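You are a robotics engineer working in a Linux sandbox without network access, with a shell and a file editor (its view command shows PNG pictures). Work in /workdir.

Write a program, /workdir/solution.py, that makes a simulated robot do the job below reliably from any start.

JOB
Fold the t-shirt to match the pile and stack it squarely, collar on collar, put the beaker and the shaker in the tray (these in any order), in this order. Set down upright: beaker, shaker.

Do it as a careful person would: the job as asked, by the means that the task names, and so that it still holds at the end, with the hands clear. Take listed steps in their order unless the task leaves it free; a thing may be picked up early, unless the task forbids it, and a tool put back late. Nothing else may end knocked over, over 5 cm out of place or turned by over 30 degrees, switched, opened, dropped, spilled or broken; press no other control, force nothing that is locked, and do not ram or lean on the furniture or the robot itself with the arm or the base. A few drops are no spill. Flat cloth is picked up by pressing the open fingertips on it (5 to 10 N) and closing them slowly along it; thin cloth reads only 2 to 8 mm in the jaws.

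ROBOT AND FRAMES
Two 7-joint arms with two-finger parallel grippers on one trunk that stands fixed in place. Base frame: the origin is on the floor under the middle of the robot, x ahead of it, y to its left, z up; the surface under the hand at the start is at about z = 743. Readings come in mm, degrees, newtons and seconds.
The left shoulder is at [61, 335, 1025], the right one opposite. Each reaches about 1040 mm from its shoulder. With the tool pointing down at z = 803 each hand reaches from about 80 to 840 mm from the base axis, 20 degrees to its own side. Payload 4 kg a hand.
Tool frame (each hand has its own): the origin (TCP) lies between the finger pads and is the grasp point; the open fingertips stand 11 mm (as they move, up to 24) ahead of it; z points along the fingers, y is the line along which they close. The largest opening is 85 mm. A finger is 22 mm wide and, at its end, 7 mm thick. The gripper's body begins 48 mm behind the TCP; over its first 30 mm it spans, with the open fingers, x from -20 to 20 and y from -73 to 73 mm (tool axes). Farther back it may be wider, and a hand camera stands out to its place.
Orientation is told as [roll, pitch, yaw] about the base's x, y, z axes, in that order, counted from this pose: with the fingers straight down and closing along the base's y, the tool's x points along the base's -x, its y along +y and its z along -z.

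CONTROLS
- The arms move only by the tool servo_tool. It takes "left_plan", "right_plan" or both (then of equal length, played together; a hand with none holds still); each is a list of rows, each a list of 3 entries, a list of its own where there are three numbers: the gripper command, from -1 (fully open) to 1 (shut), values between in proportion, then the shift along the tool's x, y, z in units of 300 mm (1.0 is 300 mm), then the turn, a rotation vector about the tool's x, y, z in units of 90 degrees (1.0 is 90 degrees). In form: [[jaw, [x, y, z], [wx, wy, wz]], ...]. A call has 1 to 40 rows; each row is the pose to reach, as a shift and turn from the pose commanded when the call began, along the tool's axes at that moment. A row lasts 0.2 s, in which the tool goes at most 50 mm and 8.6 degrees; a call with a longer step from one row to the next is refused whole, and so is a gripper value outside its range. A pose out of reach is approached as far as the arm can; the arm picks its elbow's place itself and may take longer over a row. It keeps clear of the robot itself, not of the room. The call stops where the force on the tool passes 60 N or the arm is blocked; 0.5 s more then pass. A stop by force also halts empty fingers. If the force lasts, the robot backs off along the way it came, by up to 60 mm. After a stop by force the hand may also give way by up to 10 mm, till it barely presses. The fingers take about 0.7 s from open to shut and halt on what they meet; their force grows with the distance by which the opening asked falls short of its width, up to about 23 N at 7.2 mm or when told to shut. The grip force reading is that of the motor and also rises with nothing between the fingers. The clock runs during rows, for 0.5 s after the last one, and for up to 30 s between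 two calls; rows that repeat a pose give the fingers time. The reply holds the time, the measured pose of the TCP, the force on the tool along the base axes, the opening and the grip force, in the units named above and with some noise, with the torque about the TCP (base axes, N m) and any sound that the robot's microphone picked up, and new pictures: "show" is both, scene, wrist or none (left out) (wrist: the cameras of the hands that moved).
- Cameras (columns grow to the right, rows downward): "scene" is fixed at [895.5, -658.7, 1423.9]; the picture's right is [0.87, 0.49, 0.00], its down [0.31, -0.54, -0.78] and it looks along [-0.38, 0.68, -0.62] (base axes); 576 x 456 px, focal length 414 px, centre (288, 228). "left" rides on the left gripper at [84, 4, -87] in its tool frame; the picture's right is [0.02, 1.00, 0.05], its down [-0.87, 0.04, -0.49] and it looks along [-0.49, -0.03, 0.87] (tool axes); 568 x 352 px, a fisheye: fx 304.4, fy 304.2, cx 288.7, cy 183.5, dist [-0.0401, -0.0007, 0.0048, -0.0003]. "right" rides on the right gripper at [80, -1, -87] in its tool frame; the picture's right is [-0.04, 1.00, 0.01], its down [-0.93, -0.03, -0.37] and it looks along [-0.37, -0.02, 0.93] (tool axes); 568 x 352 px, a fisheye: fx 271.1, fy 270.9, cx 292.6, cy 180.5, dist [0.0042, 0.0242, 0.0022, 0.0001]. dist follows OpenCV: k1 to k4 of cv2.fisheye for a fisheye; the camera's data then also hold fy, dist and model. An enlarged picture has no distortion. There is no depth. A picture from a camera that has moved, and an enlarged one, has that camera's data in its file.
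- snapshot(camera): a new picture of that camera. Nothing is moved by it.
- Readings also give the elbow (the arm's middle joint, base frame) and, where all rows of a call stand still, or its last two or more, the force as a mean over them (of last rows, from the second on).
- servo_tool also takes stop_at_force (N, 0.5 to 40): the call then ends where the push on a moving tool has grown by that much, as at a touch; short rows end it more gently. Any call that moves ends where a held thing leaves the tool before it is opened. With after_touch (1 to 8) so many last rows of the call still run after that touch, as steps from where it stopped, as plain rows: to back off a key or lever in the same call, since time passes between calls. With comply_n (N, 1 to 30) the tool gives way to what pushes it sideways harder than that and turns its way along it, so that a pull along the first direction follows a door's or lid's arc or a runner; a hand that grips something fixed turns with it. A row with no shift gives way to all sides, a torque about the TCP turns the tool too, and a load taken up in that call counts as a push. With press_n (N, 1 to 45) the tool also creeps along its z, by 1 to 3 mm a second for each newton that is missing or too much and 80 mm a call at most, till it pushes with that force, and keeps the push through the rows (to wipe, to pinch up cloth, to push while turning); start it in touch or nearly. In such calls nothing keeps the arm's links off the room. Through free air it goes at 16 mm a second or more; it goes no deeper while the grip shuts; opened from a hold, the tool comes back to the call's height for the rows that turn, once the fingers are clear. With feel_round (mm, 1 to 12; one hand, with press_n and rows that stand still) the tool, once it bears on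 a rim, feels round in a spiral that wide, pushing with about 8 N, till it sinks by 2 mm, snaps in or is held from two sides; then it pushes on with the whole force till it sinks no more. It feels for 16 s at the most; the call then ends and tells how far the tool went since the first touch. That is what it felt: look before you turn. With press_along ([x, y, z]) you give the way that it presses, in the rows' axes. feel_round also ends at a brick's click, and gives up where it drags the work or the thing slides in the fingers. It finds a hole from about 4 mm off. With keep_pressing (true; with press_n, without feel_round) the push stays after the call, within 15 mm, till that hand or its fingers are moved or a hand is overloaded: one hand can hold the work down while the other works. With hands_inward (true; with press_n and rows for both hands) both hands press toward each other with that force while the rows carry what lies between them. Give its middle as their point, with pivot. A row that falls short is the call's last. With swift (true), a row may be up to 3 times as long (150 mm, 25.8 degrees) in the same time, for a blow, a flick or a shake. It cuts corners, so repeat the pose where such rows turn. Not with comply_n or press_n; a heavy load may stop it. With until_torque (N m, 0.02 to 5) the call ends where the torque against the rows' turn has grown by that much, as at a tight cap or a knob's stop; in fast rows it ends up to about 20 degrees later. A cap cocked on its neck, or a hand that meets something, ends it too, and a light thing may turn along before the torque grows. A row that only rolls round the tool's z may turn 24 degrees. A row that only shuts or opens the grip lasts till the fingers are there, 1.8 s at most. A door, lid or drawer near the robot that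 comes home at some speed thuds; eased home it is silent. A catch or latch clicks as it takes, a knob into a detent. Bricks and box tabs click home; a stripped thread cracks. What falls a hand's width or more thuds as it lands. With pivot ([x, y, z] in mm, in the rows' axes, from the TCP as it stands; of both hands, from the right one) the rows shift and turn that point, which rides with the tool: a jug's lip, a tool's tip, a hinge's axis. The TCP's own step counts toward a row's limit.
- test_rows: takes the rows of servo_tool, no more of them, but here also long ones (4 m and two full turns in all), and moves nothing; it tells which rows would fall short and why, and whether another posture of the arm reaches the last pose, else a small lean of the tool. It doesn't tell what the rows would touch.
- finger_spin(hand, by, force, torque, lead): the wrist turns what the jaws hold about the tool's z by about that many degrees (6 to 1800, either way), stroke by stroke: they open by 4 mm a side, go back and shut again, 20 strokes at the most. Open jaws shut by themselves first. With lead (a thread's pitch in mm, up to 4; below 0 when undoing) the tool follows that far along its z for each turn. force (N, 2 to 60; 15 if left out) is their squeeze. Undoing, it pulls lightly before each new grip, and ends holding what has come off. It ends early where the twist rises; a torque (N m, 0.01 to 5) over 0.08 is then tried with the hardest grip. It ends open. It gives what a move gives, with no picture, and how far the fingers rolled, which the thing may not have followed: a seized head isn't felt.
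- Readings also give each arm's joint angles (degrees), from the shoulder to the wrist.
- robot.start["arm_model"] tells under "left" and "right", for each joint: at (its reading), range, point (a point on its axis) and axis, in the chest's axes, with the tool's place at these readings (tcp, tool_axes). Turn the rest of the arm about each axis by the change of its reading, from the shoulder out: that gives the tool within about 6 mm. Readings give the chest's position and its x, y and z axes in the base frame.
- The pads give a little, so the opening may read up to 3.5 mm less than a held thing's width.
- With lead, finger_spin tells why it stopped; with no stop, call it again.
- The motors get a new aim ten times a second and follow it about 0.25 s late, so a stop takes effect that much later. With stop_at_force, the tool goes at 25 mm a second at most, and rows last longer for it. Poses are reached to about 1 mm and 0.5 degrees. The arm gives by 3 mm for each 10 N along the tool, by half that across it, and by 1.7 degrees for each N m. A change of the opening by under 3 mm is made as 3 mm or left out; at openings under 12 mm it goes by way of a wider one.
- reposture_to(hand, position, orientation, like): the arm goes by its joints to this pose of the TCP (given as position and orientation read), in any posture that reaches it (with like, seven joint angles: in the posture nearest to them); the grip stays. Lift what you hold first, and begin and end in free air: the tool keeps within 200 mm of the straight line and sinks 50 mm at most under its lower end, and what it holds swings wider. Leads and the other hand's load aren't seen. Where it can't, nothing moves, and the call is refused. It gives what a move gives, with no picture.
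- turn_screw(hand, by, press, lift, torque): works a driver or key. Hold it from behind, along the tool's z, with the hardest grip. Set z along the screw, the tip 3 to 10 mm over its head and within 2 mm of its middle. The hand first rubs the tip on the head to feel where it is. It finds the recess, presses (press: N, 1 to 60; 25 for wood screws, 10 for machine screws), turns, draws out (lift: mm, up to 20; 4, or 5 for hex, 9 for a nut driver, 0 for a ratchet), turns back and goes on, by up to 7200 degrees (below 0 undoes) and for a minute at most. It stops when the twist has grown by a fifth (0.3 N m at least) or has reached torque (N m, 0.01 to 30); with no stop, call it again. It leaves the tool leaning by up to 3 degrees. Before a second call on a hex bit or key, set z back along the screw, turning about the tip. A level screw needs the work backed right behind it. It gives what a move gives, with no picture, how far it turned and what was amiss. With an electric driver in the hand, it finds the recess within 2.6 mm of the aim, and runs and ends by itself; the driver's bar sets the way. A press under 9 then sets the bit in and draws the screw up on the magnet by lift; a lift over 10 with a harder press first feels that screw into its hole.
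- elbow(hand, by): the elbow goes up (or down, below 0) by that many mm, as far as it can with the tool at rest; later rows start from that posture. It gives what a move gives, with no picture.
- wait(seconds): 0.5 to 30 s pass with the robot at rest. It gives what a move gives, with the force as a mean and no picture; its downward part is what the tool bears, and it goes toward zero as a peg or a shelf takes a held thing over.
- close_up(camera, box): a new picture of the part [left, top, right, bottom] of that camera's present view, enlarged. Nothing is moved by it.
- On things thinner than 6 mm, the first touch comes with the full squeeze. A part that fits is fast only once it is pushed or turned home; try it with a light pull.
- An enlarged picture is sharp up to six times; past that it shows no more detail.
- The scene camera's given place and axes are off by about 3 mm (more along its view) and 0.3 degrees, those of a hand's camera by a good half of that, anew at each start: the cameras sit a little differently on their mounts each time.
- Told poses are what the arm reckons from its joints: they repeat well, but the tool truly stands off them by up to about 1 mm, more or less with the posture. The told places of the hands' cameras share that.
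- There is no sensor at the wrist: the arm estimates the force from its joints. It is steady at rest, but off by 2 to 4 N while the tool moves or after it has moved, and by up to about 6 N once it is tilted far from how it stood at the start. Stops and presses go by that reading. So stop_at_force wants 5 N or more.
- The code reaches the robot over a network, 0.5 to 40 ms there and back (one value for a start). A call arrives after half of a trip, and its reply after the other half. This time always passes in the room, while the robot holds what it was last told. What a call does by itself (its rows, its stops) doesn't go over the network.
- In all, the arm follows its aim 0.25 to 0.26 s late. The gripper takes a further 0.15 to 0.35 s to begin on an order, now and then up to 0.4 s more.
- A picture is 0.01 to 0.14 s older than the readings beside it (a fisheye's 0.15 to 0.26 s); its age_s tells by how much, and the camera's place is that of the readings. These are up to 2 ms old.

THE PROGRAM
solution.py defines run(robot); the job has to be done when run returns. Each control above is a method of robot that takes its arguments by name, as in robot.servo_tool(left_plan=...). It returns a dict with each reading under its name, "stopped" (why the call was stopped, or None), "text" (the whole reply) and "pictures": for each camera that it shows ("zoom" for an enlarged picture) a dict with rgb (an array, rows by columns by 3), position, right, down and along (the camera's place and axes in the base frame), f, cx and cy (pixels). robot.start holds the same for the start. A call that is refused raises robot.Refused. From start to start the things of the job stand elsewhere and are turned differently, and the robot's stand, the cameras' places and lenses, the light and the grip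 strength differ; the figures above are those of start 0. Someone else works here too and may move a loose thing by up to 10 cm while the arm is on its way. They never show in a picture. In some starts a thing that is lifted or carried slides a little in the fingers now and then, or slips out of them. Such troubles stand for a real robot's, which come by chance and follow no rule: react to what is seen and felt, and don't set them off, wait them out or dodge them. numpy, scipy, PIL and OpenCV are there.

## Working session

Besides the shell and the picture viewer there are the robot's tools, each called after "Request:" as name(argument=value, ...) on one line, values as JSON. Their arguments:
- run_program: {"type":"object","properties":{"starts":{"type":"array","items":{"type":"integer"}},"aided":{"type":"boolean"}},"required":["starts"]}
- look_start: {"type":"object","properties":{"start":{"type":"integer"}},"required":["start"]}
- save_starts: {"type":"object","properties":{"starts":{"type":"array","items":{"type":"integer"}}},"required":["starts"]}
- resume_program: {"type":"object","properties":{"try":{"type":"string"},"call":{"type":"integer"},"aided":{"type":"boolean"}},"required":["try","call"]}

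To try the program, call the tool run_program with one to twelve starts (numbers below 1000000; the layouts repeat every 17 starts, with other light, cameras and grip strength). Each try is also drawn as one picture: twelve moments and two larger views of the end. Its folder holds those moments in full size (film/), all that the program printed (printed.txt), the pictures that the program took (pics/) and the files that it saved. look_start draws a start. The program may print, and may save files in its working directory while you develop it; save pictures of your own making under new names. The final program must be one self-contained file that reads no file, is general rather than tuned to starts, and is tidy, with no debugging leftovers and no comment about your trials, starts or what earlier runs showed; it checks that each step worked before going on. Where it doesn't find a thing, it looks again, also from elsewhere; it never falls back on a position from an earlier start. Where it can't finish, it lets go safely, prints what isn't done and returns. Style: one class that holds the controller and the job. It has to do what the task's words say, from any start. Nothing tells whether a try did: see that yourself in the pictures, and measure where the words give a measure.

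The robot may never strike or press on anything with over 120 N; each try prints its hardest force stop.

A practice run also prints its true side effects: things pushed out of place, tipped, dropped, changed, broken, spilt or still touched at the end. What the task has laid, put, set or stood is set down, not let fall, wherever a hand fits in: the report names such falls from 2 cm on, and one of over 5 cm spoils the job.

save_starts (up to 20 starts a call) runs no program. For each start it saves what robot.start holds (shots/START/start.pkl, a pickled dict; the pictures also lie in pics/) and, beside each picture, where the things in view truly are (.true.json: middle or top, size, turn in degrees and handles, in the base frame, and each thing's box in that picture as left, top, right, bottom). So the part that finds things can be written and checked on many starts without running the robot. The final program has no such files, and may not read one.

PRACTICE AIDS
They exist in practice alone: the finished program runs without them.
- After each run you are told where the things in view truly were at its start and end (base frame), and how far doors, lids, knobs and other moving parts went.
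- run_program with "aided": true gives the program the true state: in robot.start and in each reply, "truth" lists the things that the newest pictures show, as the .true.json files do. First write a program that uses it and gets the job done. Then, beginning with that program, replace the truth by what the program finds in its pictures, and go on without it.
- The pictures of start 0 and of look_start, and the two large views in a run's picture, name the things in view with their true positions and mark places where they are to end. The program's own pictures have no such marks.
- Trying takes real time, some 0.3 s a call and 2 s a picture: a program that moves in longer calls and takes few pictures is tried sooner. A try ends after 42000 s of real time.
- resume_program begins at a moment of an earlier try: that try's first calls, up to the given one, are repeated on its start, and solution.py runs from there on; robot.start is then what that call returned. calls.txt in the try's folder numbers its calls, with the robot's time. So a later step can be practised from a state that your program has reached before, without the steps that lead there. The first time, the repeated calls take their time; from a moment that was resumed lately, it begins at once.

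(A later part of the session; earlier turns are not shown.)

```bash
cd /workdir && cat src/15_shape.py src/20_motion.py
```

```text
def resample(corners, step):
    """Evenly spaced points along a line through corners; further columns are carried along."""
    corners = np.asarray(corners, float)
    gone = np.r_[0, np.cumsum(np.linalg.norm(np.diff(corners[:, :3], axis=0), axis=1))]
    stops = np.linspace(0, gone[-1], int(np.ceil(gone[-1] / step)) + 1)
    return np.stack([np.interp(stops, gone, column) for column in corners.T], -1)


def ring(corners, step):
    """Evenly spaced points round a polygon, counter-clockwise, and their outward normals."""
    if cv2.contourArea(np.float32(corners), True) < 0:
        corners = corners[::-1]
    points = resample(np.vstack([corners, corners[:1]]), step)[:-1]
    tangents = np.roll(points, -1, 0) - np.roll(points, 1, 0)
    return points, tangents[:, ::-1] * [1, -1] / np.linalg.norm(tangents, axis=1, keepdims=True)


def turned(points, angle):
    return np.asarray(points, float) @ np.array([heading(angle), heading(angle + 90)])


def mirrored(points, origin, normal):
    return points - 2 * ((points - origin) @ normal)[..., None] * normal


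EDGE, EDGE_NORMALS = ring(np.vstack([HALF_SHIRT, HALF_SHIRT[-2:0:-1] * [1, -1]]), 8)
FABRIC = np.array([(x, y) for x in range(6, 500, 12) for y in range(-294, 300, 12)
                   if cv2.pointPolygonTest(np.float32(EDGE), (x, y), False) > 0], float)


def shirt_guesses(border, normals):
    """Places and turns of a flat shirt whose edge runs along much of a border."""
    guesses, centre = [], border.mean(0)
    for angle in range(0, 360, 4):
        own, seen = np.nonzero(turned(EDGE_NORMALS, angle) @ normals.T > 0.96)
        votes = border[seen] - turned(EDGE, angle)[own] - centre
        counts = ndimage.gaussian_filter(np.histogram2d(*votes.T, 100, [[-500, 500]] * 2)[0], 0.9)
        for peak in np.argwhere((counts == ndimage.maximum_filter(counts, 7)) & (counts > 0.7 * counts.max())):
            guesses.append((counts[tuple(peak)], centre + 10 * peak - 495, float(angle)))
    return [guess[1:] for guess in sorted(guesses, key=lambda guess: -guess[0])[:50]]


def settle_guess(tree, normals, neck, angle):
    """Shift and turn a flat shirt till its edge lies best on the border near it."""
    for gate in (20, 16, 12, 10, 8, 8):
        arms, own = turned(EDGE, angle), turned(EDGE_NORMALS, angle)
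        apart, nearest = tree.query(neck + arms)
        near = (apart < gate) & ((own * normals[nearest]).sum(1) > 0.8)
        slopes = np.c_[own, (arms[:, 0] * own[:, 1] - arms[:, 1] * own[:, 0]) / 200][near]
        misses = ((tree.data[nearest] - neck - arms) * own).sum(1)[near]
        step = np.linalg.solve(slopes.T @ slopes + np.eye(3), slopes.T @ misses)
        neck, angle = neck + step[:2], angle + np.degrees(step[2] / 200)
    return neck, angle


def match_shirt(mask):
    """Explain a patch of cloth as a flat shirt with up to two flaps folded over.

    Gives the neck's place, the bearing from there to the hem, where the points of EDGE and FABRIC
    lie and how often they are turned over, and of each point of EDGE its normal and whether it shows.
    """
    border, normals = ring(outline(mask), 6)
    tree, outside = cKDTree(border), clearance_map(mask)
    cloth = to_points(5 * np.argwhere(mask[::5, ::5]))
    corners = cv2.approxPolyDP(cv2.convexHull(np.float32(border)), 8, True)[:, 0]
    creases = [(a, -unit(left_of(b - a))) for a, b in zip(corners, np.roll(corners, -1, 0))
               if distance(a, b) > 60]
    matches = []
    for guess in shirt_guesses(border, normals):
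        neck, angle = settle_guess(tree, normals, *guess)
        points = neck + turned(np.vstack([EDGE, EDGE + EDGE_NORMALS, FABRIC]), angle)
        folds = np.zeros(len(points), int)
        for _ in range(2):
            flaps = [(points - origin) @ normal > 0 for origin, normal in creases]
            tries = [np.where(flap[:, None], mirrored(points, *crease), points)
                     for flap, crease in zip(flaps, creases)]
            astray = [np.mean(sample(outside, layout) > 10) for layout in tries]
            if min(astray, default=1) < np.mean(sample(outside, points) > 10) - 0.015:
                points, folds = tries[np.argmin(astray)], folds + flaps[np.argmin(astray)]
        edge, beside, fabric = np.split(points, [len(EDGE), 2 * len(EDGE)])
        apart, nearest = tree.query(edge)
        shows = (apart < 9) & (((beside - edge) * normals[nearest]).sum(1) > 0.7)
        wrong = np.mean(sample(outside, fabric) > 10) + np.mean(cKDTree(fabric).query(cloth)[0] > 16)
        matches.append({"score": len(set(nearest[shows])) / len(EDGE) - wrong, "neck": neck, "angle": angle,
                        "edge": edge, "shows": shows, "fabric": fabric,
                        "normals": beside - edge, "folds": folds[len(EDGE):]})
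    return max(matches, key=lambda match: match["score"])


def edge_point(shirt, match, wish):
    """Where a point of the flat shirt's edge lies, found along the outline from a part that was recognised.

    Gives its index in EDGE, its place and the outward normal there, or None if it does not lie free.
    """
    key = int(np.linalg.norm(EDGE - wish, axis=1).argmin())
    firm = np.all([np.roll(match["shows"], shift) for shift in range(-2, 3)], axis=0)
    steps = np.where(firm, wrap(key - np.arange(len(EDGE)), len(EDGE)), np.inf)
    anchor = np.abs(steps).argmin()
    if match["score"] < 0.3 or abs(steps[anchor]) > 24:
        return None
    side = (-1) ** match["folds"][anchor]
    turn = bearing(match["normals"][anchor]) - side * bearing(EDGE_NORMALS[anchor])
    offset, facing = turned(np.array([EDGE[key] - EDGE[anchor], EDGE_NORMALS[key]]) * [1, side], turn)
    border, normals = ring(ndimage.gaussian_filter1d(shirt["outline"], 1.5, axis=0, mode="wrap"), 8)
    index = np.linalg.norm(border - match["edge"][anchor], axis=1).argmin()
    near = (index + int(steps[anchor]) * side + np.arange(-2, 3)) % len(border)
    place, normal = border[near[2]], normals[near].mean(0)
    stacked = FABRIC[np.linalg.norm(match["fabric"] - place, axis=1) < 26]
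    if (distance(place, match["edge"][anchor] + offset) > 60 or normal @ facing < 0.7
            or (np.linalg.norm(stacked - EDGE[key], axis=1) > 110).any()):
        return None
    return key, place, unit(normal)


def squared(mask, angle):
    """The rectangle of a folded shirt that lies about along a bearing, fitted to its two sides."""
    cells = to_points(np.argwhere(mask))
    for _ in range(3):
        x, y = turned(cells, -angle).T
        inner = np.abs(x - x.mean()) < 0.36 * np.ptp(x)
        angle += np.degrees(np.polyfit(x[inner], y[inner], 1)[0])
    x, y = turned(cells, -angle).T
    return {"centre": turned([(x.max() + x.min()) / 2, y.mean()], angle), "axis": heading(angle), "mask": mask,
            "length": np.ptp(x), "width": np.ptp(y), "fill": len(x) * CELL ** 2 / np.ptp(x) / np.ptp(y)}


class Job:
    """The controller of both arms and the steps of the job."""

    def __init__(self, robot):
        self.robot = robot
        self.reading = robot.start
        self.table_z, self.settled = TABLE_GUESS, True
        self.at = {hand: self.measured_pose(hand) for hand in HANDS}
        chest = np.array(robot.start["chest position"])
        model = robot.start["arm_model"]
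        self.shoulder = {hand: chest + [*model[hand]["point"][0][:2], 0] for hand in HANDS}
        joints = np.array(model["left"]["point"])
        self.upper_arm = distance(joints[1], joints[3])
        self.forearm = distance(joints[3], joints[5])
        self.hand_length = distance(joints[5], model["left"]["tcp"]) + TIP
        self.mount = {}
        for hand in HANDS:
            (tcp, axes), camera = self.measured_frame(hand), robot.start["pictures"][hand]
            self.mount[hand] = {key: axes.T @ camera[key] for key in ("right", "down", "along")}
            self.mount[hand]["position"] = axes.T @ (camera["position"] - tcp)
        self.table = (np.abs(GRID[..., 0] - 620) < 180) & (np.abs(GRID[..., 1]) < 400)
        self.origin, self.ahead, self.along = np.array([250.0, 0.0]), heading(0), heading(90)
        self.ends = self.pile = self.pile_height = None
        self.chance = np.random.default_rng(0)
        self.places, self.cups = {}, {}

    # ------------------------------------------------------------------ motion

    def measured_frame(self, hand):
        """The TCP and the tool's axes as last read."""
        turn = Rotation.from_euler("xyz", self.reading[hand + "_orientation"], degrees=True)
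        return np.array(self.reading[hand + "_position"], float), turn.as_matrix() * [-1, 1, -1]

    def measured_pose(self, hand):
        tcp, axes = self.measured_frame(hand)
        turn, lean, roll = Rotation.from_matrix(axes * [1, -1, -1]).as_euler("ZYX", degrees=True)
        return np.array([*(tcp + TIP * axes[:, 2]), turn, -lean, roll, self.gap(hand)])

    def gap(self, hand):
        return self.reading[hand + "_finger_gap"]

    def force(self, hand):
        return np.array(self.reading[hand + "_force"], float)

    def azimuth(self, hand, xy):
        return bearing(np.subtract(xy[:2], self.shoulder[hand][:2]))

    def joints_for(self, hand, at):
        """Joint angles of the elbow-up posture for poses, and how far they are from full stretch."""
        axes = tool_axes(at)
        x, y, z = (at[..., :3] - self.hand_length * axes[..., 2] - self.shoulder[hand]).T
        span, a, b = np.sqrt(x * x + y * y + z * z), self.upper_arm, self.forearm
        bend = np.arccos(np.clip((span ** 2 - a * a - b * b) / (2 * a * b), -1, 1))
        rise = np.arccos(np.clip((span ** 2 + a * a - b * b) / (2 * a * span), -1, 1))
        swing, pitch = np.arctan2(y, x), np.arccos(z / span) - rise
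        forearm = Rotation.from_euler("ZY", np.stack([swing, pitch + bend], -1))
        local = forearm.inv().as_matrix() @ (axes * [-1, -1, 1])
        twist = np.arctan2(local[..., 1, 2], local[..., 0, 2])
        spin = np.arctan2(local[..., 2, 1], -local[..., 2, 0])
        flex = np.arccos(np.clip(local[..., 2, 2], -1, 1))
        over = (flex < np.pi / 4) & (np.abs(twist) > np.pi / 2)
        twist, spin = (SIDE[hand] * wrap(angle + np.pi * over, 2 * np.pi) for angle in (twist, spin))
        joints = [-SIDE[hand] * swing, pitch, 0 * bend, bend, twist, np.where(over, -flex, flex), spin]
        return np.degrees(joints), a + b - span

    def ease(self, hand, at):
        """Least margin of poses to the arm's limits, in degrees or the like; below 0: out of reach."""
        joints, slack = self.joints_for(hand, at)
        return np.min([(slack - 12) / 3, 141 - joints[3], 125 - abs(joints[4]), 113 - joints[5],
                       165 - abs(joints[6])], axis=0)

    def arm_balls(self, hand, poses):
        """The centres of the balls that enclose an arm, for each of several poses."""
        axes, (swing, pitch) = tool_axes(poses), np.radians(self.joints_for(hand, poses)[0][:2])
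        upper = [np.sin(pitch) * np.cos(swing), -SIDE[hand] * np.sin(pitch) * np.sin(swing), np.cos(pitch)]
        elbow = self.shoulder[hand] + self.upper_arm * np.transpose(upper)
        wrist, body = (poses[:, :3] - back * axes[..., 2] for back in (self.hand_length, 70))
        camera = poses[:, :3] + axes @ (self.mount[hand]["position"] - [0, 0, TIP + 10])
        return np.stack([*np.linspace(elbow, wrist, 5), *np.linspace(wrist, body, 5)[1:], camera], 1)

    def steer(self, hand, path, obstacles):
        """Cost and poses of leading pinched cloth along rows of x, y, height, edge and side.

        Edge is the bearing of the held edge, and side goes from 1 to -1 where the cloth is turned
        over. The hand closes about across that edge, turns with it so as not to twist it, leans as
        little as it can and keeps clear of the other arm's balls.
        """
        turns, leans = np.mgrid[-160:161:10, 0:76:7.5].reshape(2, -1)
        turns += 10 * round(self.azimuth(hand, path[0]) / 10) + wrap(path[0, 3], 10)
        poses = np.zeros((len(path), len(turns), 7))
        poses[..., :3], poses[..., TURN], poses[..., LEAN] = path[:, None, :3], turns, leans
        poses[..., :2] += (heading(turns) * np.minimum(leans / 4, 5)).T
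        poses[..., Z] += self.table_z + 11 * np.sin(np.radians(leans))
        ease = np.array([self.ease(hand, row) for row in poses])
        for row, margins, balls in zip(poses, ease, obstacles):
            apart = (cdist(self.arm_balls(hand, row).reshape(-1, 3), balls) - ARM_RADII).min(1)
            margins[:] = np.minimum(margins, (apart.reshape(len(row), -1) - ARM_RADII).min(1) / 8)
        weight = np.r_[1, np.full(len(path) - 2, 1 / len(path)), 1][:, None]
        strain = weight * (leans * (1 + (leans > 50)) / 2 + np.abs(turns - turns.mean()) / 30)
        strain += np.maximum(4 - ease, 0) * np.where(ease < 1, 400, 1)
        steps = ((turns - turns[:, None]) ** 2 + (leans - leans[:, None]) ** 2) / 200
        nearby = np.argsort(steps, axis=1)[:, :21]
        step_costs, plans = np.take_along_axis(steps, nearby, 1), []
        for first in np.unique(turns):
            askew = wrap(first - path[0, 3], 180)
            wanted = first + path[:, 3:4] - path[0, 3] + askew * (path[:, 4:] - 1)
            costs = strain + weight * (turns - wanted) ** 2 / 60
            totals = [np.where(turns == first, costs[0], np.inf) + askew ** 2 / 60]
            for cost in costs[1:]:
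                totals.append(cost + (totals[-1][nearby] + step_costs).min(1))
            plans.append(totals)
        totals = min(plans, key=lambda totals: totals[-1].min())
        states = [totals[-1].argmin()]
        for total in totals[-2::-1]:
            states.append(nearby[states[-1]][(total[nearby[states[-1]]] + step_costs[states[-1]]).argmin()])
        best = poses[np.arange(len(path)), states[::-1]]
        best[1:-1, TURN:GAP] = (best[:-2] + 2 * best[1:-1] + best[2:])[:, TURN:GAP] / 4
        return totals[-1].min(), best

    def steer_hands(self, choices):
        """The poses for the cheapest of several choices of a path per hand, or None."""
        plans = []
        for choice in choices:
            for order in permutations(choice):
                other, count = OTHER[order[0]], len(choice[order[0]])
                spots = choice[other][:, :3] + [0, 0, self.table_z + 90] if other in choice else np.zeros((count, 3))
                obstacles, total, poses = np.repeat(spots[:, None], len(ARM_RADII), 1), 0, {}
                for hand in order:
                    cost, poses[hand] = self.steer(hand, choice[hand], obstacles)
                    obstacles, total = self.arm_balls(hand, poses[hand]), total + cost
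                if total < 1000:
                    plans.append((total, poses))
        return min(plans, key=lambda plan: plan[0])[1] if plans else None

    def move(self, speed=240.0, spin=42.0, **options):
        """Lead the hands through lists of poses (left=..., right=...), in step with each other.

        Other options go to servo_tool. Returns why the move was stopped, or None.
        """
        paths = {hand: np.vstack([self.at[hand], options.pop(hand)])
                 for hand in HANDS if hand in options}
        rows = {hand: [] for hand in paths}
        for leg in range(max(len(path) for path in paths.values()) - 1):
            ends = {hand: path[np.minimum([leg, leg + 1], len(path) - 1)]
                    for hand, path in paths.items()}
            seconds = 0.1
            for first, last in ends.values():
                turn, lean, roll = np.abs(last - first)[TURN:GAP]
                angle = np.hypot(turn + roll, lean)
                way = distance(first[:3], last[:3]) + TIP * np.radians(angle)
                seconds = max(seconds, way / speed, angle / spin)
            count = int(np.ceil(seconds / 0.2 - 1e-6))
            for hand, (first, last) in ends.items():
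                rows[hand] += list(np.linspace(first, last, count + 1)[1:])
        if speed > 245 or spin > 42:
            options["swift"] = True
        while any(rows.values()):
            count = min(self.rows_in_one_call(hand, poses) for hand, poses in rows.items())
            stopped = self.play({hand: poses[:count] for hand, poses in rows.items()}, **options)
            if stopped or not all(self.arrived(hand, poses[count - 1]) for hand, poses in rows.items()):
                return stopped
            rows = {hand: poses[count:] for hand, poses in rows.items()}
        return None

    def rows_in_one_call(self, hand, poses):
        turned = np.abs(np.array(poses[:40]) - self.at[hand])[:, TURN:GAP].sum(1)
        return int(np.argmax(turned > 170)) if turned.max() > 170 else len(turned)

    def play(self, rows, **options):
        """One call of servo_tool through the given poses."""
        for hand, poses in rows.items():
            axes = tool_axes(self.at[hand])
            tcp = self.at[hand][:3] - TIP * axes[:, 2]
            plan = []
            for at in poses:
                goal = tool_axes(at)
                shift = axes.T @ (at[:3] - TIP * goal[:, 2] - tcp)
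                turn = Rotation.from_matrix(axes.T @ goal).as_rotvec(degrees=True)
                jaw = float(np.clip(1 - 2 * at[GAP] / OPEN, -1, 1))
                plan.append([jaw, (shift / 300).tolist(), (turn / 90).tolist()])
            options[hand + "_plan"] = plan
        self.reading = self.robot.servo_tool(**options)
        for hand, poses in rows.items():
            self.note_pose(hand, poses[-1])
        return self.reading["stopped"]

    def note_pose(self, hand, asked):
        """Take the measured pose as the hand's own, with the opening that was asked for."""
        at, self.settled = self.measured_pose(hand), False
        self.at[hand] = changed(at, turn=asked[TURN] + wrap(at[TURN] - asked[TURN]), gap=asked[GAP])

    def arrived(self, hand, goal):
        miss = self.at[hand] - goal
        return np.linalg.norm(miss[:3]) < 8 and np.abs(miss[TURN:GAP]).max() < 4

    def reposture(self, hand, goal):
        """Go to a pose by the joints, into the elbow-up posture."""
        axes = tool_axes(goal)
        angles = Rotation.from_matrix(axes * [-1, 1, -1]).as_euler("xyz", degrees=True)
        try:
            self.reading = self.robot.reposture_to(
                hand=hand, position=(goal[:3] - TIP * axes[:, 2]).tolist(),
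                orientation=angles.tolist(), like=self.joints_for(hand, goal)[0].tolist())
        except self.robot.Refused:
            return False
        self.note_pose(hand, changed(goal, gap=self.at[hand][GAP]))
        return self.arrived(hand, goal)

    def rest(self, seconds=0.5):
        self.reading = self.robot.wait(seconds=seconds)
        self.settled = True

    def within_reach(self, hand, at, most_lean=90):
        """The pose with its lean changed no more than the arm needs, or None."""
        for lean in sorted(range(0, most_lean + 1, 5), key=lambda lean: abs(lean - at[LEAN])):
            if self.ease(hand, changed(at, lean=lean)) > 2:
                return changed(at, lean=lean)
        return None

    def travel(self, clear=150.0, **goals):
        """Bring empty hands to poses, keeping that far above the table on the way."""
        paths = {hand: np.array([self.above(hand, self.at[hand], clear), self.above(hand, goal, clear), goal])
                 for hand, goal in goals.items()}
        needed = [any(self.at[hand][Z] < path[0][Z] - 5 for hand, path in paths.items()),
                  any(path[2][Z] < path[1][Z] for path in paths.values()), True]
        self.move(speed=550, spin=110, **{hand: path[needed] for hand, path in paths.items()})
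        for attempt in range(3):
            short = {hand: goal for hand, goal in goals.items() if not self.arrived(hand, goal)}
            if not short:
                return
            for hand, goal in short.items():
                if attempt:
                    self.move(**{hand: self.above(hand, self.at[hand], 200)})
                    self.reposture(hand, self.above(hand, goal, 200))
            self.move(**short)
        if not all(self.arrived(hand, goal) for hand, goal in goals.items()):
            raise Trouble("a hand does not get to its place")

    def above(self, hand, at, height):
        """The pose raised to at least that height, and drawn in if that lies beyond the arm's stretch."""
        at = changed(at, z=max(at[Z], self.table_z + height))
        excess = max(12 - self.joints_for(hand, at)[1], 0)
        return changed(at, at[:2] - 1.2 * excess * heading(self.azimuth(hand, at)))

    def home(self, hand):
        """The pose, out of the way, from which a hand's camera sees its half of the table."""
        return pose(self.spot(90, SIDE[hand] * 330), self.table_z + 520, lean=30, gap=OPEN)

    def go_home(self, *hands, shift=0):
        goals = {hand: changed(self.home(hand), self.home(hand)[:2] + shift) for hand in hands}
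        self.travel(**{hand: self.within_reach(hand, goal) for hand, goal in goals.items()})
        for hand in hands:
            joints = self.reading[hand + "_joint angles"]
            if abs(joints[2]) > 50 or abs(joints[4]) > 90:
                self.reposture(hand, self.at[hand])

    def set_gap(self, gap, *hands):
        self.move(**{hand: changed(self.at[hand], gap=gap) for hand in hands})
```

```bash
cd /workdir && cat src/30_survey.py src/40_cups.py
```

```text
    # ------------------------------------------------------------------ looking

    def look(self, hand, around=None, radius=0.0, level=0.0):
        """A view of the table by a hand's camera; enlarged if a place and its radius are given."""
        if not self.settled:
            self.rest()
        if around is None:
            picture = self.robot.snapshot(camera=hand)["pictures"][hand]
        else:
            ring = [[*(around + radius * heading(a)), self.table_z] for a in range(0, 360, 30)]
            camera = self.hand_camera(hand)
            columns, rows = project(camera, np.array(ring))
            height, width = camera["rgb"].shape[:2]
            left, right = np.clip([columns.min(), columns.max()], [40, 100], [width - 100, width - 40])
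            top, bottom = np.clip([rows.min(), rows.max()], [0, 60], [height - 60, height])
            box = [int(left), int(top), int(right), int(bottom)]
            picture = self.robot.close_up(camera=hand, box=box)["pictures"]["zoom"]
        tcp, axes = self.measured_frame(hand)
        hidden = np.zeros(picture["rgb"].shape[:2], np.uint8)
        for box in gripper_boxes(self.gap(hand)):
            pixels = np.stack(project(picture, tcp + box @ axes.T), -1)
            cv2.fillConvexPoly(hidden, cv2.convexHull(np.clip(pixels, -9999, 9999).astype(np.int32)), 1)
        hidden = cv2.dilate(hidden, np.ones((int(picture["f"] / 22),) * 2, np.uint8))
        return sort_colours(table_view(picture, self.table_z + level, hidden), self.table)

    def hand_camera(self, hand):
        """The data of a hand's camera at the hand's present pose."""
        tcp, axes = self.measured_frame(hand)
        camera = dict(self.robot.start["pictures"][hand])
        camera.update({key: axes @ vector for key, vector in self.mount[hand].items()})
        camera["position"] += tcp
        return camera

    def on_table(self, points):
        """Distance beyond the table's near edge and place along it, growing to the left."""
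        return (np.asarray(points)[..., :2] - self.origin) @ np.array([self.ahead, self.along]).T

    def spot(self, beyond, along):
        return self.origin + beyond * self.ahead + along * self.along

    def survey(self):
        """Find the table, its height and the things on it."""
        for hand in HANDS:
            self.reposture(hand, changed(self.home(hand), up=-60))
        self.go_home(*HANDS)
        views = [self.look(hand) for hand in HANDS]
        self.find_table(views)
        self.feel_table(views)
        self.go_home(*HANDS)
        self.find_table([self.look(hand) for hand in HANDS])
        self.take_stock()
        self.pile_height = self.feel(middle(self.places["pile"]), 75) - self.table_z
        self.find_pile()

    def find_table(self, views):
        """Fit the near edge and the ends of the table top."""
        left = GRID[..., 1] > 0
        bright = np.where(left, *[view["seen"] & (view["rgb"][..., 0] > 0.55) for view in views])
        parts = blobs(morph(bright, cv2.MORPH_OPEN, 8), 1e5)
        if not parts:
            raise Trouble("the table was not found")
        top = max(parts, key=lambda part: (part & self.table).sum())
        columns = np.flatnonzero(top.any(0))
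        edge = to_points(np.stack([top[:, columns].argmax(0), columns], -1))
        fits = []
        for angle in np.arange(-30, 30, 0.25):
            offsets = np.sort(edge @ heading(angle))
            counts = np.searchsorted(offsets, offsets + 8) - np.arange(len(offsets))
            fits.append((counts.max(), angle, offsets[counts.argmax()] + 4))
        _, angle, offset = max(fits)
        self.ahead = heading(angle)
        self.along = left_of(self.ahead)
        self.origin = np.array([offset / self.ahead[0], 0.0])
        beyond, along = np.moveaxis(self.on_table(GRID), -1, 0)
        self.ends = np.percentile(along[blobs(top & (beyond < 560), 0)[0]], [0.1, 99.9])
        self.table = (beyond > 0) & (beyond < DEPTH + 100) & (along > self.ends[0]) & (along < self.ends[1])

    def feel(self, place, height):
        """Lower the right fingertips from a height onto a place; returns where they touch."""
        above = self.within_reach("right", pose(place, self.table_z + height, self.azimuth("right", place)))
        self.travel(right=above)
        self.rest()
        if not self.move(right=changed(above, up=-65), speed=12, stop_at_force=7):
            raise Trouble("no surface was felt")
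        return self.at["right"][Z]

    def feel_table(self, views):
        """Touch a bare place of the table to learn its height."""
        room = clearance_map(~(self.table & views[0]["pale"] & views[1]["pale"]))
        room[np.linalg.norm(GRID - self.shoulder["right"][:2], axis=-1) > 690] = 0
        self.table_z = self.feel(to_points(np.unravel_index(room.argmax(), MAP_SHAPE)), 30)

    def take_stock(self):
        """Find the shirt, the pile, the tray and the two cups from above, from several places if need be."""
        sights = {}
        for shift in (0, 150 * self.ahead - 120 * self.along, 150 * self.ahead + 120 * self.along):
            self.go_home(*HANDS, shift=shift)
            for hand in HANDS:
                view = self.look(hand)
                for name, part in self.things_in(view).items():
                    sights.setdefault(name, []).append((view, part))
            missing = {"pile", "tray", *CUPS} - set(sights)
            if not missing:
                break
        else:
            raise Trouble("not found: " + ", ".join(sorted(missing)))
        self.places = {}
        for name, seen in sights.items():
            if name in CUPS:
                view, part = max(seen, key=lambda sight: sight[1].sum())
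                self.cups[name] = raised(view, middle(part), self.table_z, 25)
            else:
                self.places[name] = min(seen, key=lambda sight: distance(sight[0]["eye"][:2], middle(sight[1])))[1]

    def things_in(self, view):
        """The largest patch of each kind of thing in a view."""
        cloth = filled(morph(view["cloth"] & self.table, cv2.MORPH_CLOSE, 4))
        bare = ~cloth & (clearance_map(~self.table) > 14)
        if self.pile and cloth[self.pile["mask"]].mean() > 0.9:
            shade = sample(self.pile["mask"], raised(view, GRID, self.table_z, 1.7 * self.pile_height))
            apart = cloth & (clearance_map(hull(shade | self.pile["mask"])) > 12)
            found = [("pile", self.pile["mask"])] + [("shirt", part) for part in blobs(apart, 8000)]
        else:
            found = [("pile" if self.is_pile(view, part) else "shirt", part) for part in blobs(cloth, 8000)]
        for part in blobs(filled(morph(view["brown"] & bare, cv2.MORPH_CLOSE, 8)), 150):
            found.append(("tray" if rectangle(outline(part))[3] > 72 else "shaker", part))
        found += [("beaker", part) for part in blobs(filled(morph(view["beaker"] & bare, cv2.MORPH_CLOSE, 8)), 400)]
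        return dict(found[::-1])

    def is_pile(self, view, part):
        """The pile is the cloth that lies squarely with its print up, near where it was seen before."""
        if self.pile and distance(middle(part), self.pile["centre"]) > 170:
            return False
        _, _, length, width = rectangle(outline(part))
        printed = morph(hull(part), cv2.MORPH_ERODE, 35) & view["seen"] & ~view["cloth"]
        return hull(part).sum() * CELL ** 2 > 0.82 * length * width and printed.sum() > 0.04 * part.sum()

    def overhead(self, hand, place, height):
        """A pose from which a hand's camera sees a place of the table from above."""
        for drop in np.arange(0, height - 100, 30):
            for lean in (25, 35, 45, 55):
                for turn in (bearing(self.ahead), self.azimuth(hand, place)):
                    at = pose(place, self.table_z + height - drop, turn, lean, gap=OPEN)
                    at[:2] -= (tool_axes(at) @ (self.mount[hand]["position"] - [0, 0, TIP]))[:2]
                    at[:2] -= heading(turn) * (height - drop) * np.tan(np.radians(max(lean - 35, 0)))
                    if self.ease(hand, at) > 2:
                        return at
        raise Trouble(f"the {hand} camera cannot look down on {np.rint(place)}")

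    def see_folded(self, place, level, hand="right"):
        """The rectangle of folded shirts near a place, seen from straight above; its axis points to the collar."""
        for _ in range(2):
            self.travel(**{hand: self.overhead(hand, place, 300)})
            view = self.look(hand, place, 230, level)
            parts = blobs(filled(morph(view["cloth"], cv2.MORPH_OPEN, 4)), 15000)
            if not parts:
                raise Trouble("the folded shirts were not found")
            part = min(parts, key=lambda part: distance(middle(part), place))
            place, before = middle(part), place
            if distance(place, before) < 40:
                break
        centre, axis, length, width = rectangle(outline(part))
        printed = morph(hull(part), cv2.MORPH_ERODE, 26) & ~view["cloth"]
        if printed.any() and (middle(printed) - centre) @ axis > 0:
            axis = -axis
        return {"centre": centre, "axis": axis, "length": length, "width": width, "mask": part,
                "printed": printed, "view": view}

    def find_pile(self):
        self.pile = self.see_folded(middle(self.places["pile"]), 0.4 * self.pile_height)
        self.places["pile"] = self.pile["mask"]

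    def find_tray(self):
        """The tray's centre, long axis, length and width, seen from close above."""
        guess = middle(self.places["tray"])
        self.travel(right=self.overhead("right", guess, 260))
        view = self.look("right", guess, 220)
        for part in blobs(filled(morph(view["brown"] & self.table, cv2.MORPH_CLOSE, 8)), 4000):
            tray = rectangle(raised(view, outline(part), self.table_z, 14))
            if tray[3] > 72:
                self.places["tray"] = part
                return tray
        raise Trouble("the tray was not found")

    # ------------------------------------------------------------------ beaker and shaker

    def measure_cup(self, view, name):
        """Axis and radius of a standing cup in a slanting view: the beaker by its rim, the shaker by its foot."""
        mask = view["beaker" if name == "beaker" else "brown"] & self.table & ~self.places["pile"]
        parts = [part for part in blobs(filled(morph(mask, cv2.MORPH_CLOSE, 8)), 500)
                 if name == "beaker" or (part & self.places["tray"]).sum() < 0.5 * part.sum()]
        if not parts:
            return None
        part = min(parts, key=lambda part: distance(middle(part), self.cups[name]))
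        rays = outline(part) - view["eye"][:2]
        toward = unit(rays.mean(0))
        angles = np.arctan2(rays @ left_of(toward), rays @ toward)
        if np.ptp(angles) > 1.2:
            return None
        spread = np.sin(np.ptp(angles) / 2)
        toward = heading(bearing(toward) + np.degrees(angles.max() + angles.min()) / 2)
        if name == "beaker":
            far, eye_height = (rays @ toward).max(), view["eye"][2] - self.table_z
            away = far / (1 + spread + CUPS[name]["tallness"] * spread * far / eye_height)
        else:
            away = ((rays @ toward).min() - CELL) / (1 - spread)
        return view["eye"][:2] + away * toward, away * spread

    def cup_is_there(self, hand, name, radius):
        """Whether the round top of a cup shows under the hand where the cup was measured."""
        view = self.look(hand, self.cups[name], 110)
        eye = view["eye"]
        scale = 1 / (1 - CUPS[name]["tallness"] * radius / (eye[2] - self.table_z))
        expected = eye[:2] + scale * (self.cups[name] - eye[:2])
        slopes = np.dstack(np.gradient(np.log(cv2.GaussianBlur(view["rgb"][..., 2], (0, 0), 0.8))))
        spokes = np.array([heading(angle) for angle in range(0, 360, 10)])
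        shifts = np.mgrid[-50:51:2, -50:51:2].reshape(2, -1).T
        fits = []
        for size in scale * radius * np.arange(0.88, 1.2, 0.03):
            edges = np.abs((sample(slopes, expected + shifts[:, None] + size * spokes) * spokes).sum(-1))
            scores = np.minimum(edges / 0.06, 1).mean(1)
            fits.append((scores.max(), np.linalg.norm(shifts[scores.argmax()]) / scale))
        score, off = max(fits)
        return score > 0.55 and off < 10

    def sight_cup(self, hand, name):
        """Look at a cup from close by, from a side where nothing stands before it."""
        place = self.cups[name]
        room = clearance_map(self.tall_things(name))
        sides = []
        for angle in range(0, 360, 30):
            try:
                at = self.overhead(hand, place + 190 * heading(angle), 170)
            except Trouble:
                continue
            if -0.75 - (at[LEAN] - 25) / 30 < heading(angle) @ heading(at[TURN]) < 0.15:
                sides.append((min(sample(room, place + 60 * heading(angle)), 60) - at[LEAN] / 5, at))
        for _, at in sorted(sides, key=lambda side: -side[0])[:3]:
            self.travel(**{hand: at})
            cup = self.measure_cup(self.look(hand, place, 170), name)
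            if cup and 19 < cup[1] < 36:
                self.cups[name] = cup[0]
                return cup[1]
        raise Trouble(f"the {name} was not found standing")

    def tall_things(self, apart_from):
        """A map of what a low hand must keep off."""
        mask = self.places["pile"] | self.places.get("shirt", False)
        for name, place in self.cups.items():
            if name != apart_from:
                mask = mask | (np.linalg.norm(GRID - place, axis=-1) < 32)
        return mask

    def cup_pose(self, name, place, turn, lean):
        """The pose that has a cup on the table between the pads."""
        at = pose(place, self.table_z + CUPS[name]["grip"], turn, lean, gap=OPEN)
        at[:3] += PAD * tool_axes(at)[:, 2]
        return at

    def cup_grips(self, hand, name, place, lean, room):
        """The ways to hold a cup at a place as (merit, turn), best first."""
        grips = []
        for turn in self.azimuth(hand, place) + np.arange(-90, 91, 10):
            fingers = [place + x * heading(turn) + y * heading(turn + 90)
                       for x in (-14, 14) for y in (-68, -45, 45, 68)]
            space = sample(room, fingers).min()
            ease = self.ease(hand, self.cup_pose(name, place, turn, lean))
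            if ease > 0 and space > 4:
                off_line = abs(turn - self.azimuth(hand, place))
                grips.append((min(space, 35) + min(ease, 8) - off_line / 15, turn))
        return sorted(grips, reverse=True)

    def low_route(self, hand, start, goal, room):
        """Corners of a way across the table that keeps off tall things and within reach."""
        step = 5
        points, space = GRID[::step, ::step], room[::step, ::step]
        reach = np.linalg.norm(points - self.shoulder[hand][:2], axis=-1)
        limit = max(700, *(distance(end, self.shoulder[hand][:2]) for end in (start, goal)))
        inside = clearance_map(~self.table)[::step, ::step]
        cost = (1 + (np.maximum(95 - space, 0) / 14) ** 3 + np.maximum(reach - limit, 0) / 4
                + np.maximum(60 - inside, 0)).ravel()
        index = np.arange(cost.size).reshape(space.shape)
        pairs = [(index[1:], index[:-1]), (index[:, 1:], index[:, :-1]),
                 (index[1:, 1:], index[:-1, :-1]), (index[1:, :-1], index[:-1, 1:])]
        a, b = (np.concatenate([pair[k].ravel() for pair in pairs]) for k in (0, 1))
        points = points.reshape(-1, 2)
        weights = (cost[a] + cost[b]) * np.linalg.norm(points[a] - points[b], axis=1)
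        first, node = (np.linalg.norm(points - end, axis=1).argmin() for end in (start, goal))
        _, before = dijkstra(coo_matrix((weights, (a, b)), (cost.size,) * 2), directed=False,
                             indices=first, return_predecessors=True)
        route = [goal]
        while node != first:
            node = before[node]
            route.append(points[node])
        return cv2.approxPolyDP(np.float32([start, *route[::-1]]), 10, False)[:, 0]

    def plan_carry(self, hand, name, goal):
        """Poses that take a cup low over the table to a goal, or None if this hand cannot."""
        start, room = self.cups[name], clearance_map(self.tall_things(name))
        route = resample(self.low_route(hand, start, goal, np.minimum(room, clearance_map(self.places["tray"]) + 45)), 22)
        plans = []
        for lean in (0, 15, 30, 45):
            for merit_a, first in self.cup_grips(hand, name, start, lean, room)[:3]:
                for merit_b, last in self.cup_grips(hand, name, goal, lean, room)[:3]:
                    turns = np.interp(np.linspace(0, 1, len(route)), [0.2, 0.8], [first, last])
                    path = [self.cup_pose(name, place, turn, lean) for place, turn in zip(route, turns)]
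                    if all(self.ease(hand, at) > -2 for at in path):
                        plans.append((merit_a + merit_b - lean / 2, np.array(path)))
        if not plans:
            return None
        return max(plans, key=lambda plan: plan[0])[1], sample(room, route).min() > 30

    def take_cup(self, hand, name, goal):
        """Grip a cup; returns the planned carry, or None if this hand cannot make it."""
        for attempt in range(4):
            before = self.cups[name]
            radius = self.sight_cup(hand, name)
            plan = self.plan_carry(hand, name, goal)
            if plan is None:
                return None
            grip = plan[0][0]
            self.travel(**{hand: changed(grip, z=self.table_z + 100)})
            if not self.cup_is_there(hand, name, radius) and (attempt == 0 or distance(before, self.cups[name]) > 8):
                continue
            if self.move(speed=25, stop_at_force=9, **{hand: grip}):
                continue
            self.move(**{hand: [changed(grip, gap=gap) for gap in np.linspace(OPEN, 2 * radius - 12, 7)]})
            self.set_gap(0, hand)
            if self.gap(hand) > 35:
                return plan
            self.set_gap(OPEN, hand)
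        raise Trouble(f"the {name} could not be gripped")

    def carry_cup(self, hand, name, goal):
        """Pick up a cup, carry it low over the table and stand it at the goal; False if this hand cannot."""
        plan = self.take_cup(hand, name, goal)
        if plan is None:
            return False
        (path, free), width = plan, self.gap(hand)
        floor, hover = path[-1][Z], changed(path[-1], gap=0, up=CUP_LIFT)
        path = [changed(at, gap=0, up=CUP_LIFT if free else 125) for at in path]
        for speed, part in ((60, path[:1]), (115, [*path[1:], hover])):
            if self.gap(hand) > width - 15:
                self.move(speed=speed, **{hand: part})
        self.rest()
        held = self.gap(hand) > width - 15
        if held:
            self.move(speed=12, stop_at_force=6, **{hand: changed(self.at[hand], z=floor - 10)})
            self.move(**{hand: [changed(self.at[hand], gap=gap) for gap in np.linspace(width - 4, min(width + 20, OPEN), 5)]})
            self.rest()
        here = self.at[hand]
        self.cups[name] = (here[:3] - PAD * tool_axes(here)[:, 2])[:2]
        self.move(speed=100, **{hand: [changed(here, up=40), self.above(hand, here, 150)]})
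        if not held or distance(self.cups[name], goal) > 15:
            raise Trouble(f"the {name} did not get to its place")
        return True

    def free_place(self, name, wish, hands, allowed=True):
        """The clear place nearest to a wished one that these hands reach."""
        room = clearance_map(self.tall_things(name) | self.places["tray"])
        cost = np.linalg.norm(GRID - wish, axis=-1) + 6 * np.maximum(90 - room, 0)
        for hand in hands:
            cost += 4 * np.maximum(np.linalg.norm(GRID - self.shoulder[hand][:2], axis=-1) - 830, 0)
        cost[~(allowed & (clearance_map(~self.table) > 75) & (room > 50))] = np.inf
        return to_points(np.unravel_index(cost.argmin(), MAP_SHAPE))

    def bring_cup(self, name, goal):
        """Stand a cup at a goal on the right, if need be passing it from hand to hand by way of the table."""
        if self.plan_carry("right", name, goal) and self.carry_cup("right", name, goal):
            return
        self.go_home("right")
        wish = self.spot(220, self.on_table(self.pile["centre"])[1] + 280)
        passed = self.carry_cup("left", name, self.free_place(name, wish, HANDS))
        self.go_home("left")
        if not (passed and self.carry_cup("right", name, goal)):
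            raise Trouble(f"no hand can carry the {name}")

    def clear_the_table(self):
        """Stand the cups beyond the tray, where the shirt cannot sweep them over."""
        for _ in range(7):
            beyond, along = self.on_table(middle(self.places["tray"]))
            in_the_way = [name for name in CUPS if self.on_table(self.cups[name])[1] > self.lane()[0] - 45]
            if not in_the_way:
                return
            name = min(in_the_way, key=lambda name: self.on_table(self.cups[name])[1])
            wish = self.spot(beyond + 130, along + 145 - 125 * len(in_the_way))
            try:
                self.bring_cup(name, self.free_place(name, wish, ["right"],
                                                     self.on_table(GRID)[..., 1] < self.lane()[0] - 85))
            except Trouble as trouble:
                self.report(trouble)
            self.take_stock()
        raise Trouble("the cups could not be moved out of the shirt's way")

    def fill_tray(self):
        """Stand the beaker and the shaker side by side in the tray."""
        for name in CUPS:
            centre, axis, length, width = self.find_tray()
            if (np.abs(turned(self.cups[name] - centre, -bearing(axis))) < (length / 2 - 20, width / 2 - 20)).all():
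                continue
            other = self.cups["shaker" if name == "beaker" else "beaker"]
            ends = [centre + side * (length / 4 - 3) * axis for side in (1, -1)]
            self.bring_cup(name, max(ends, key=lambda end: distance(end, other)))
```

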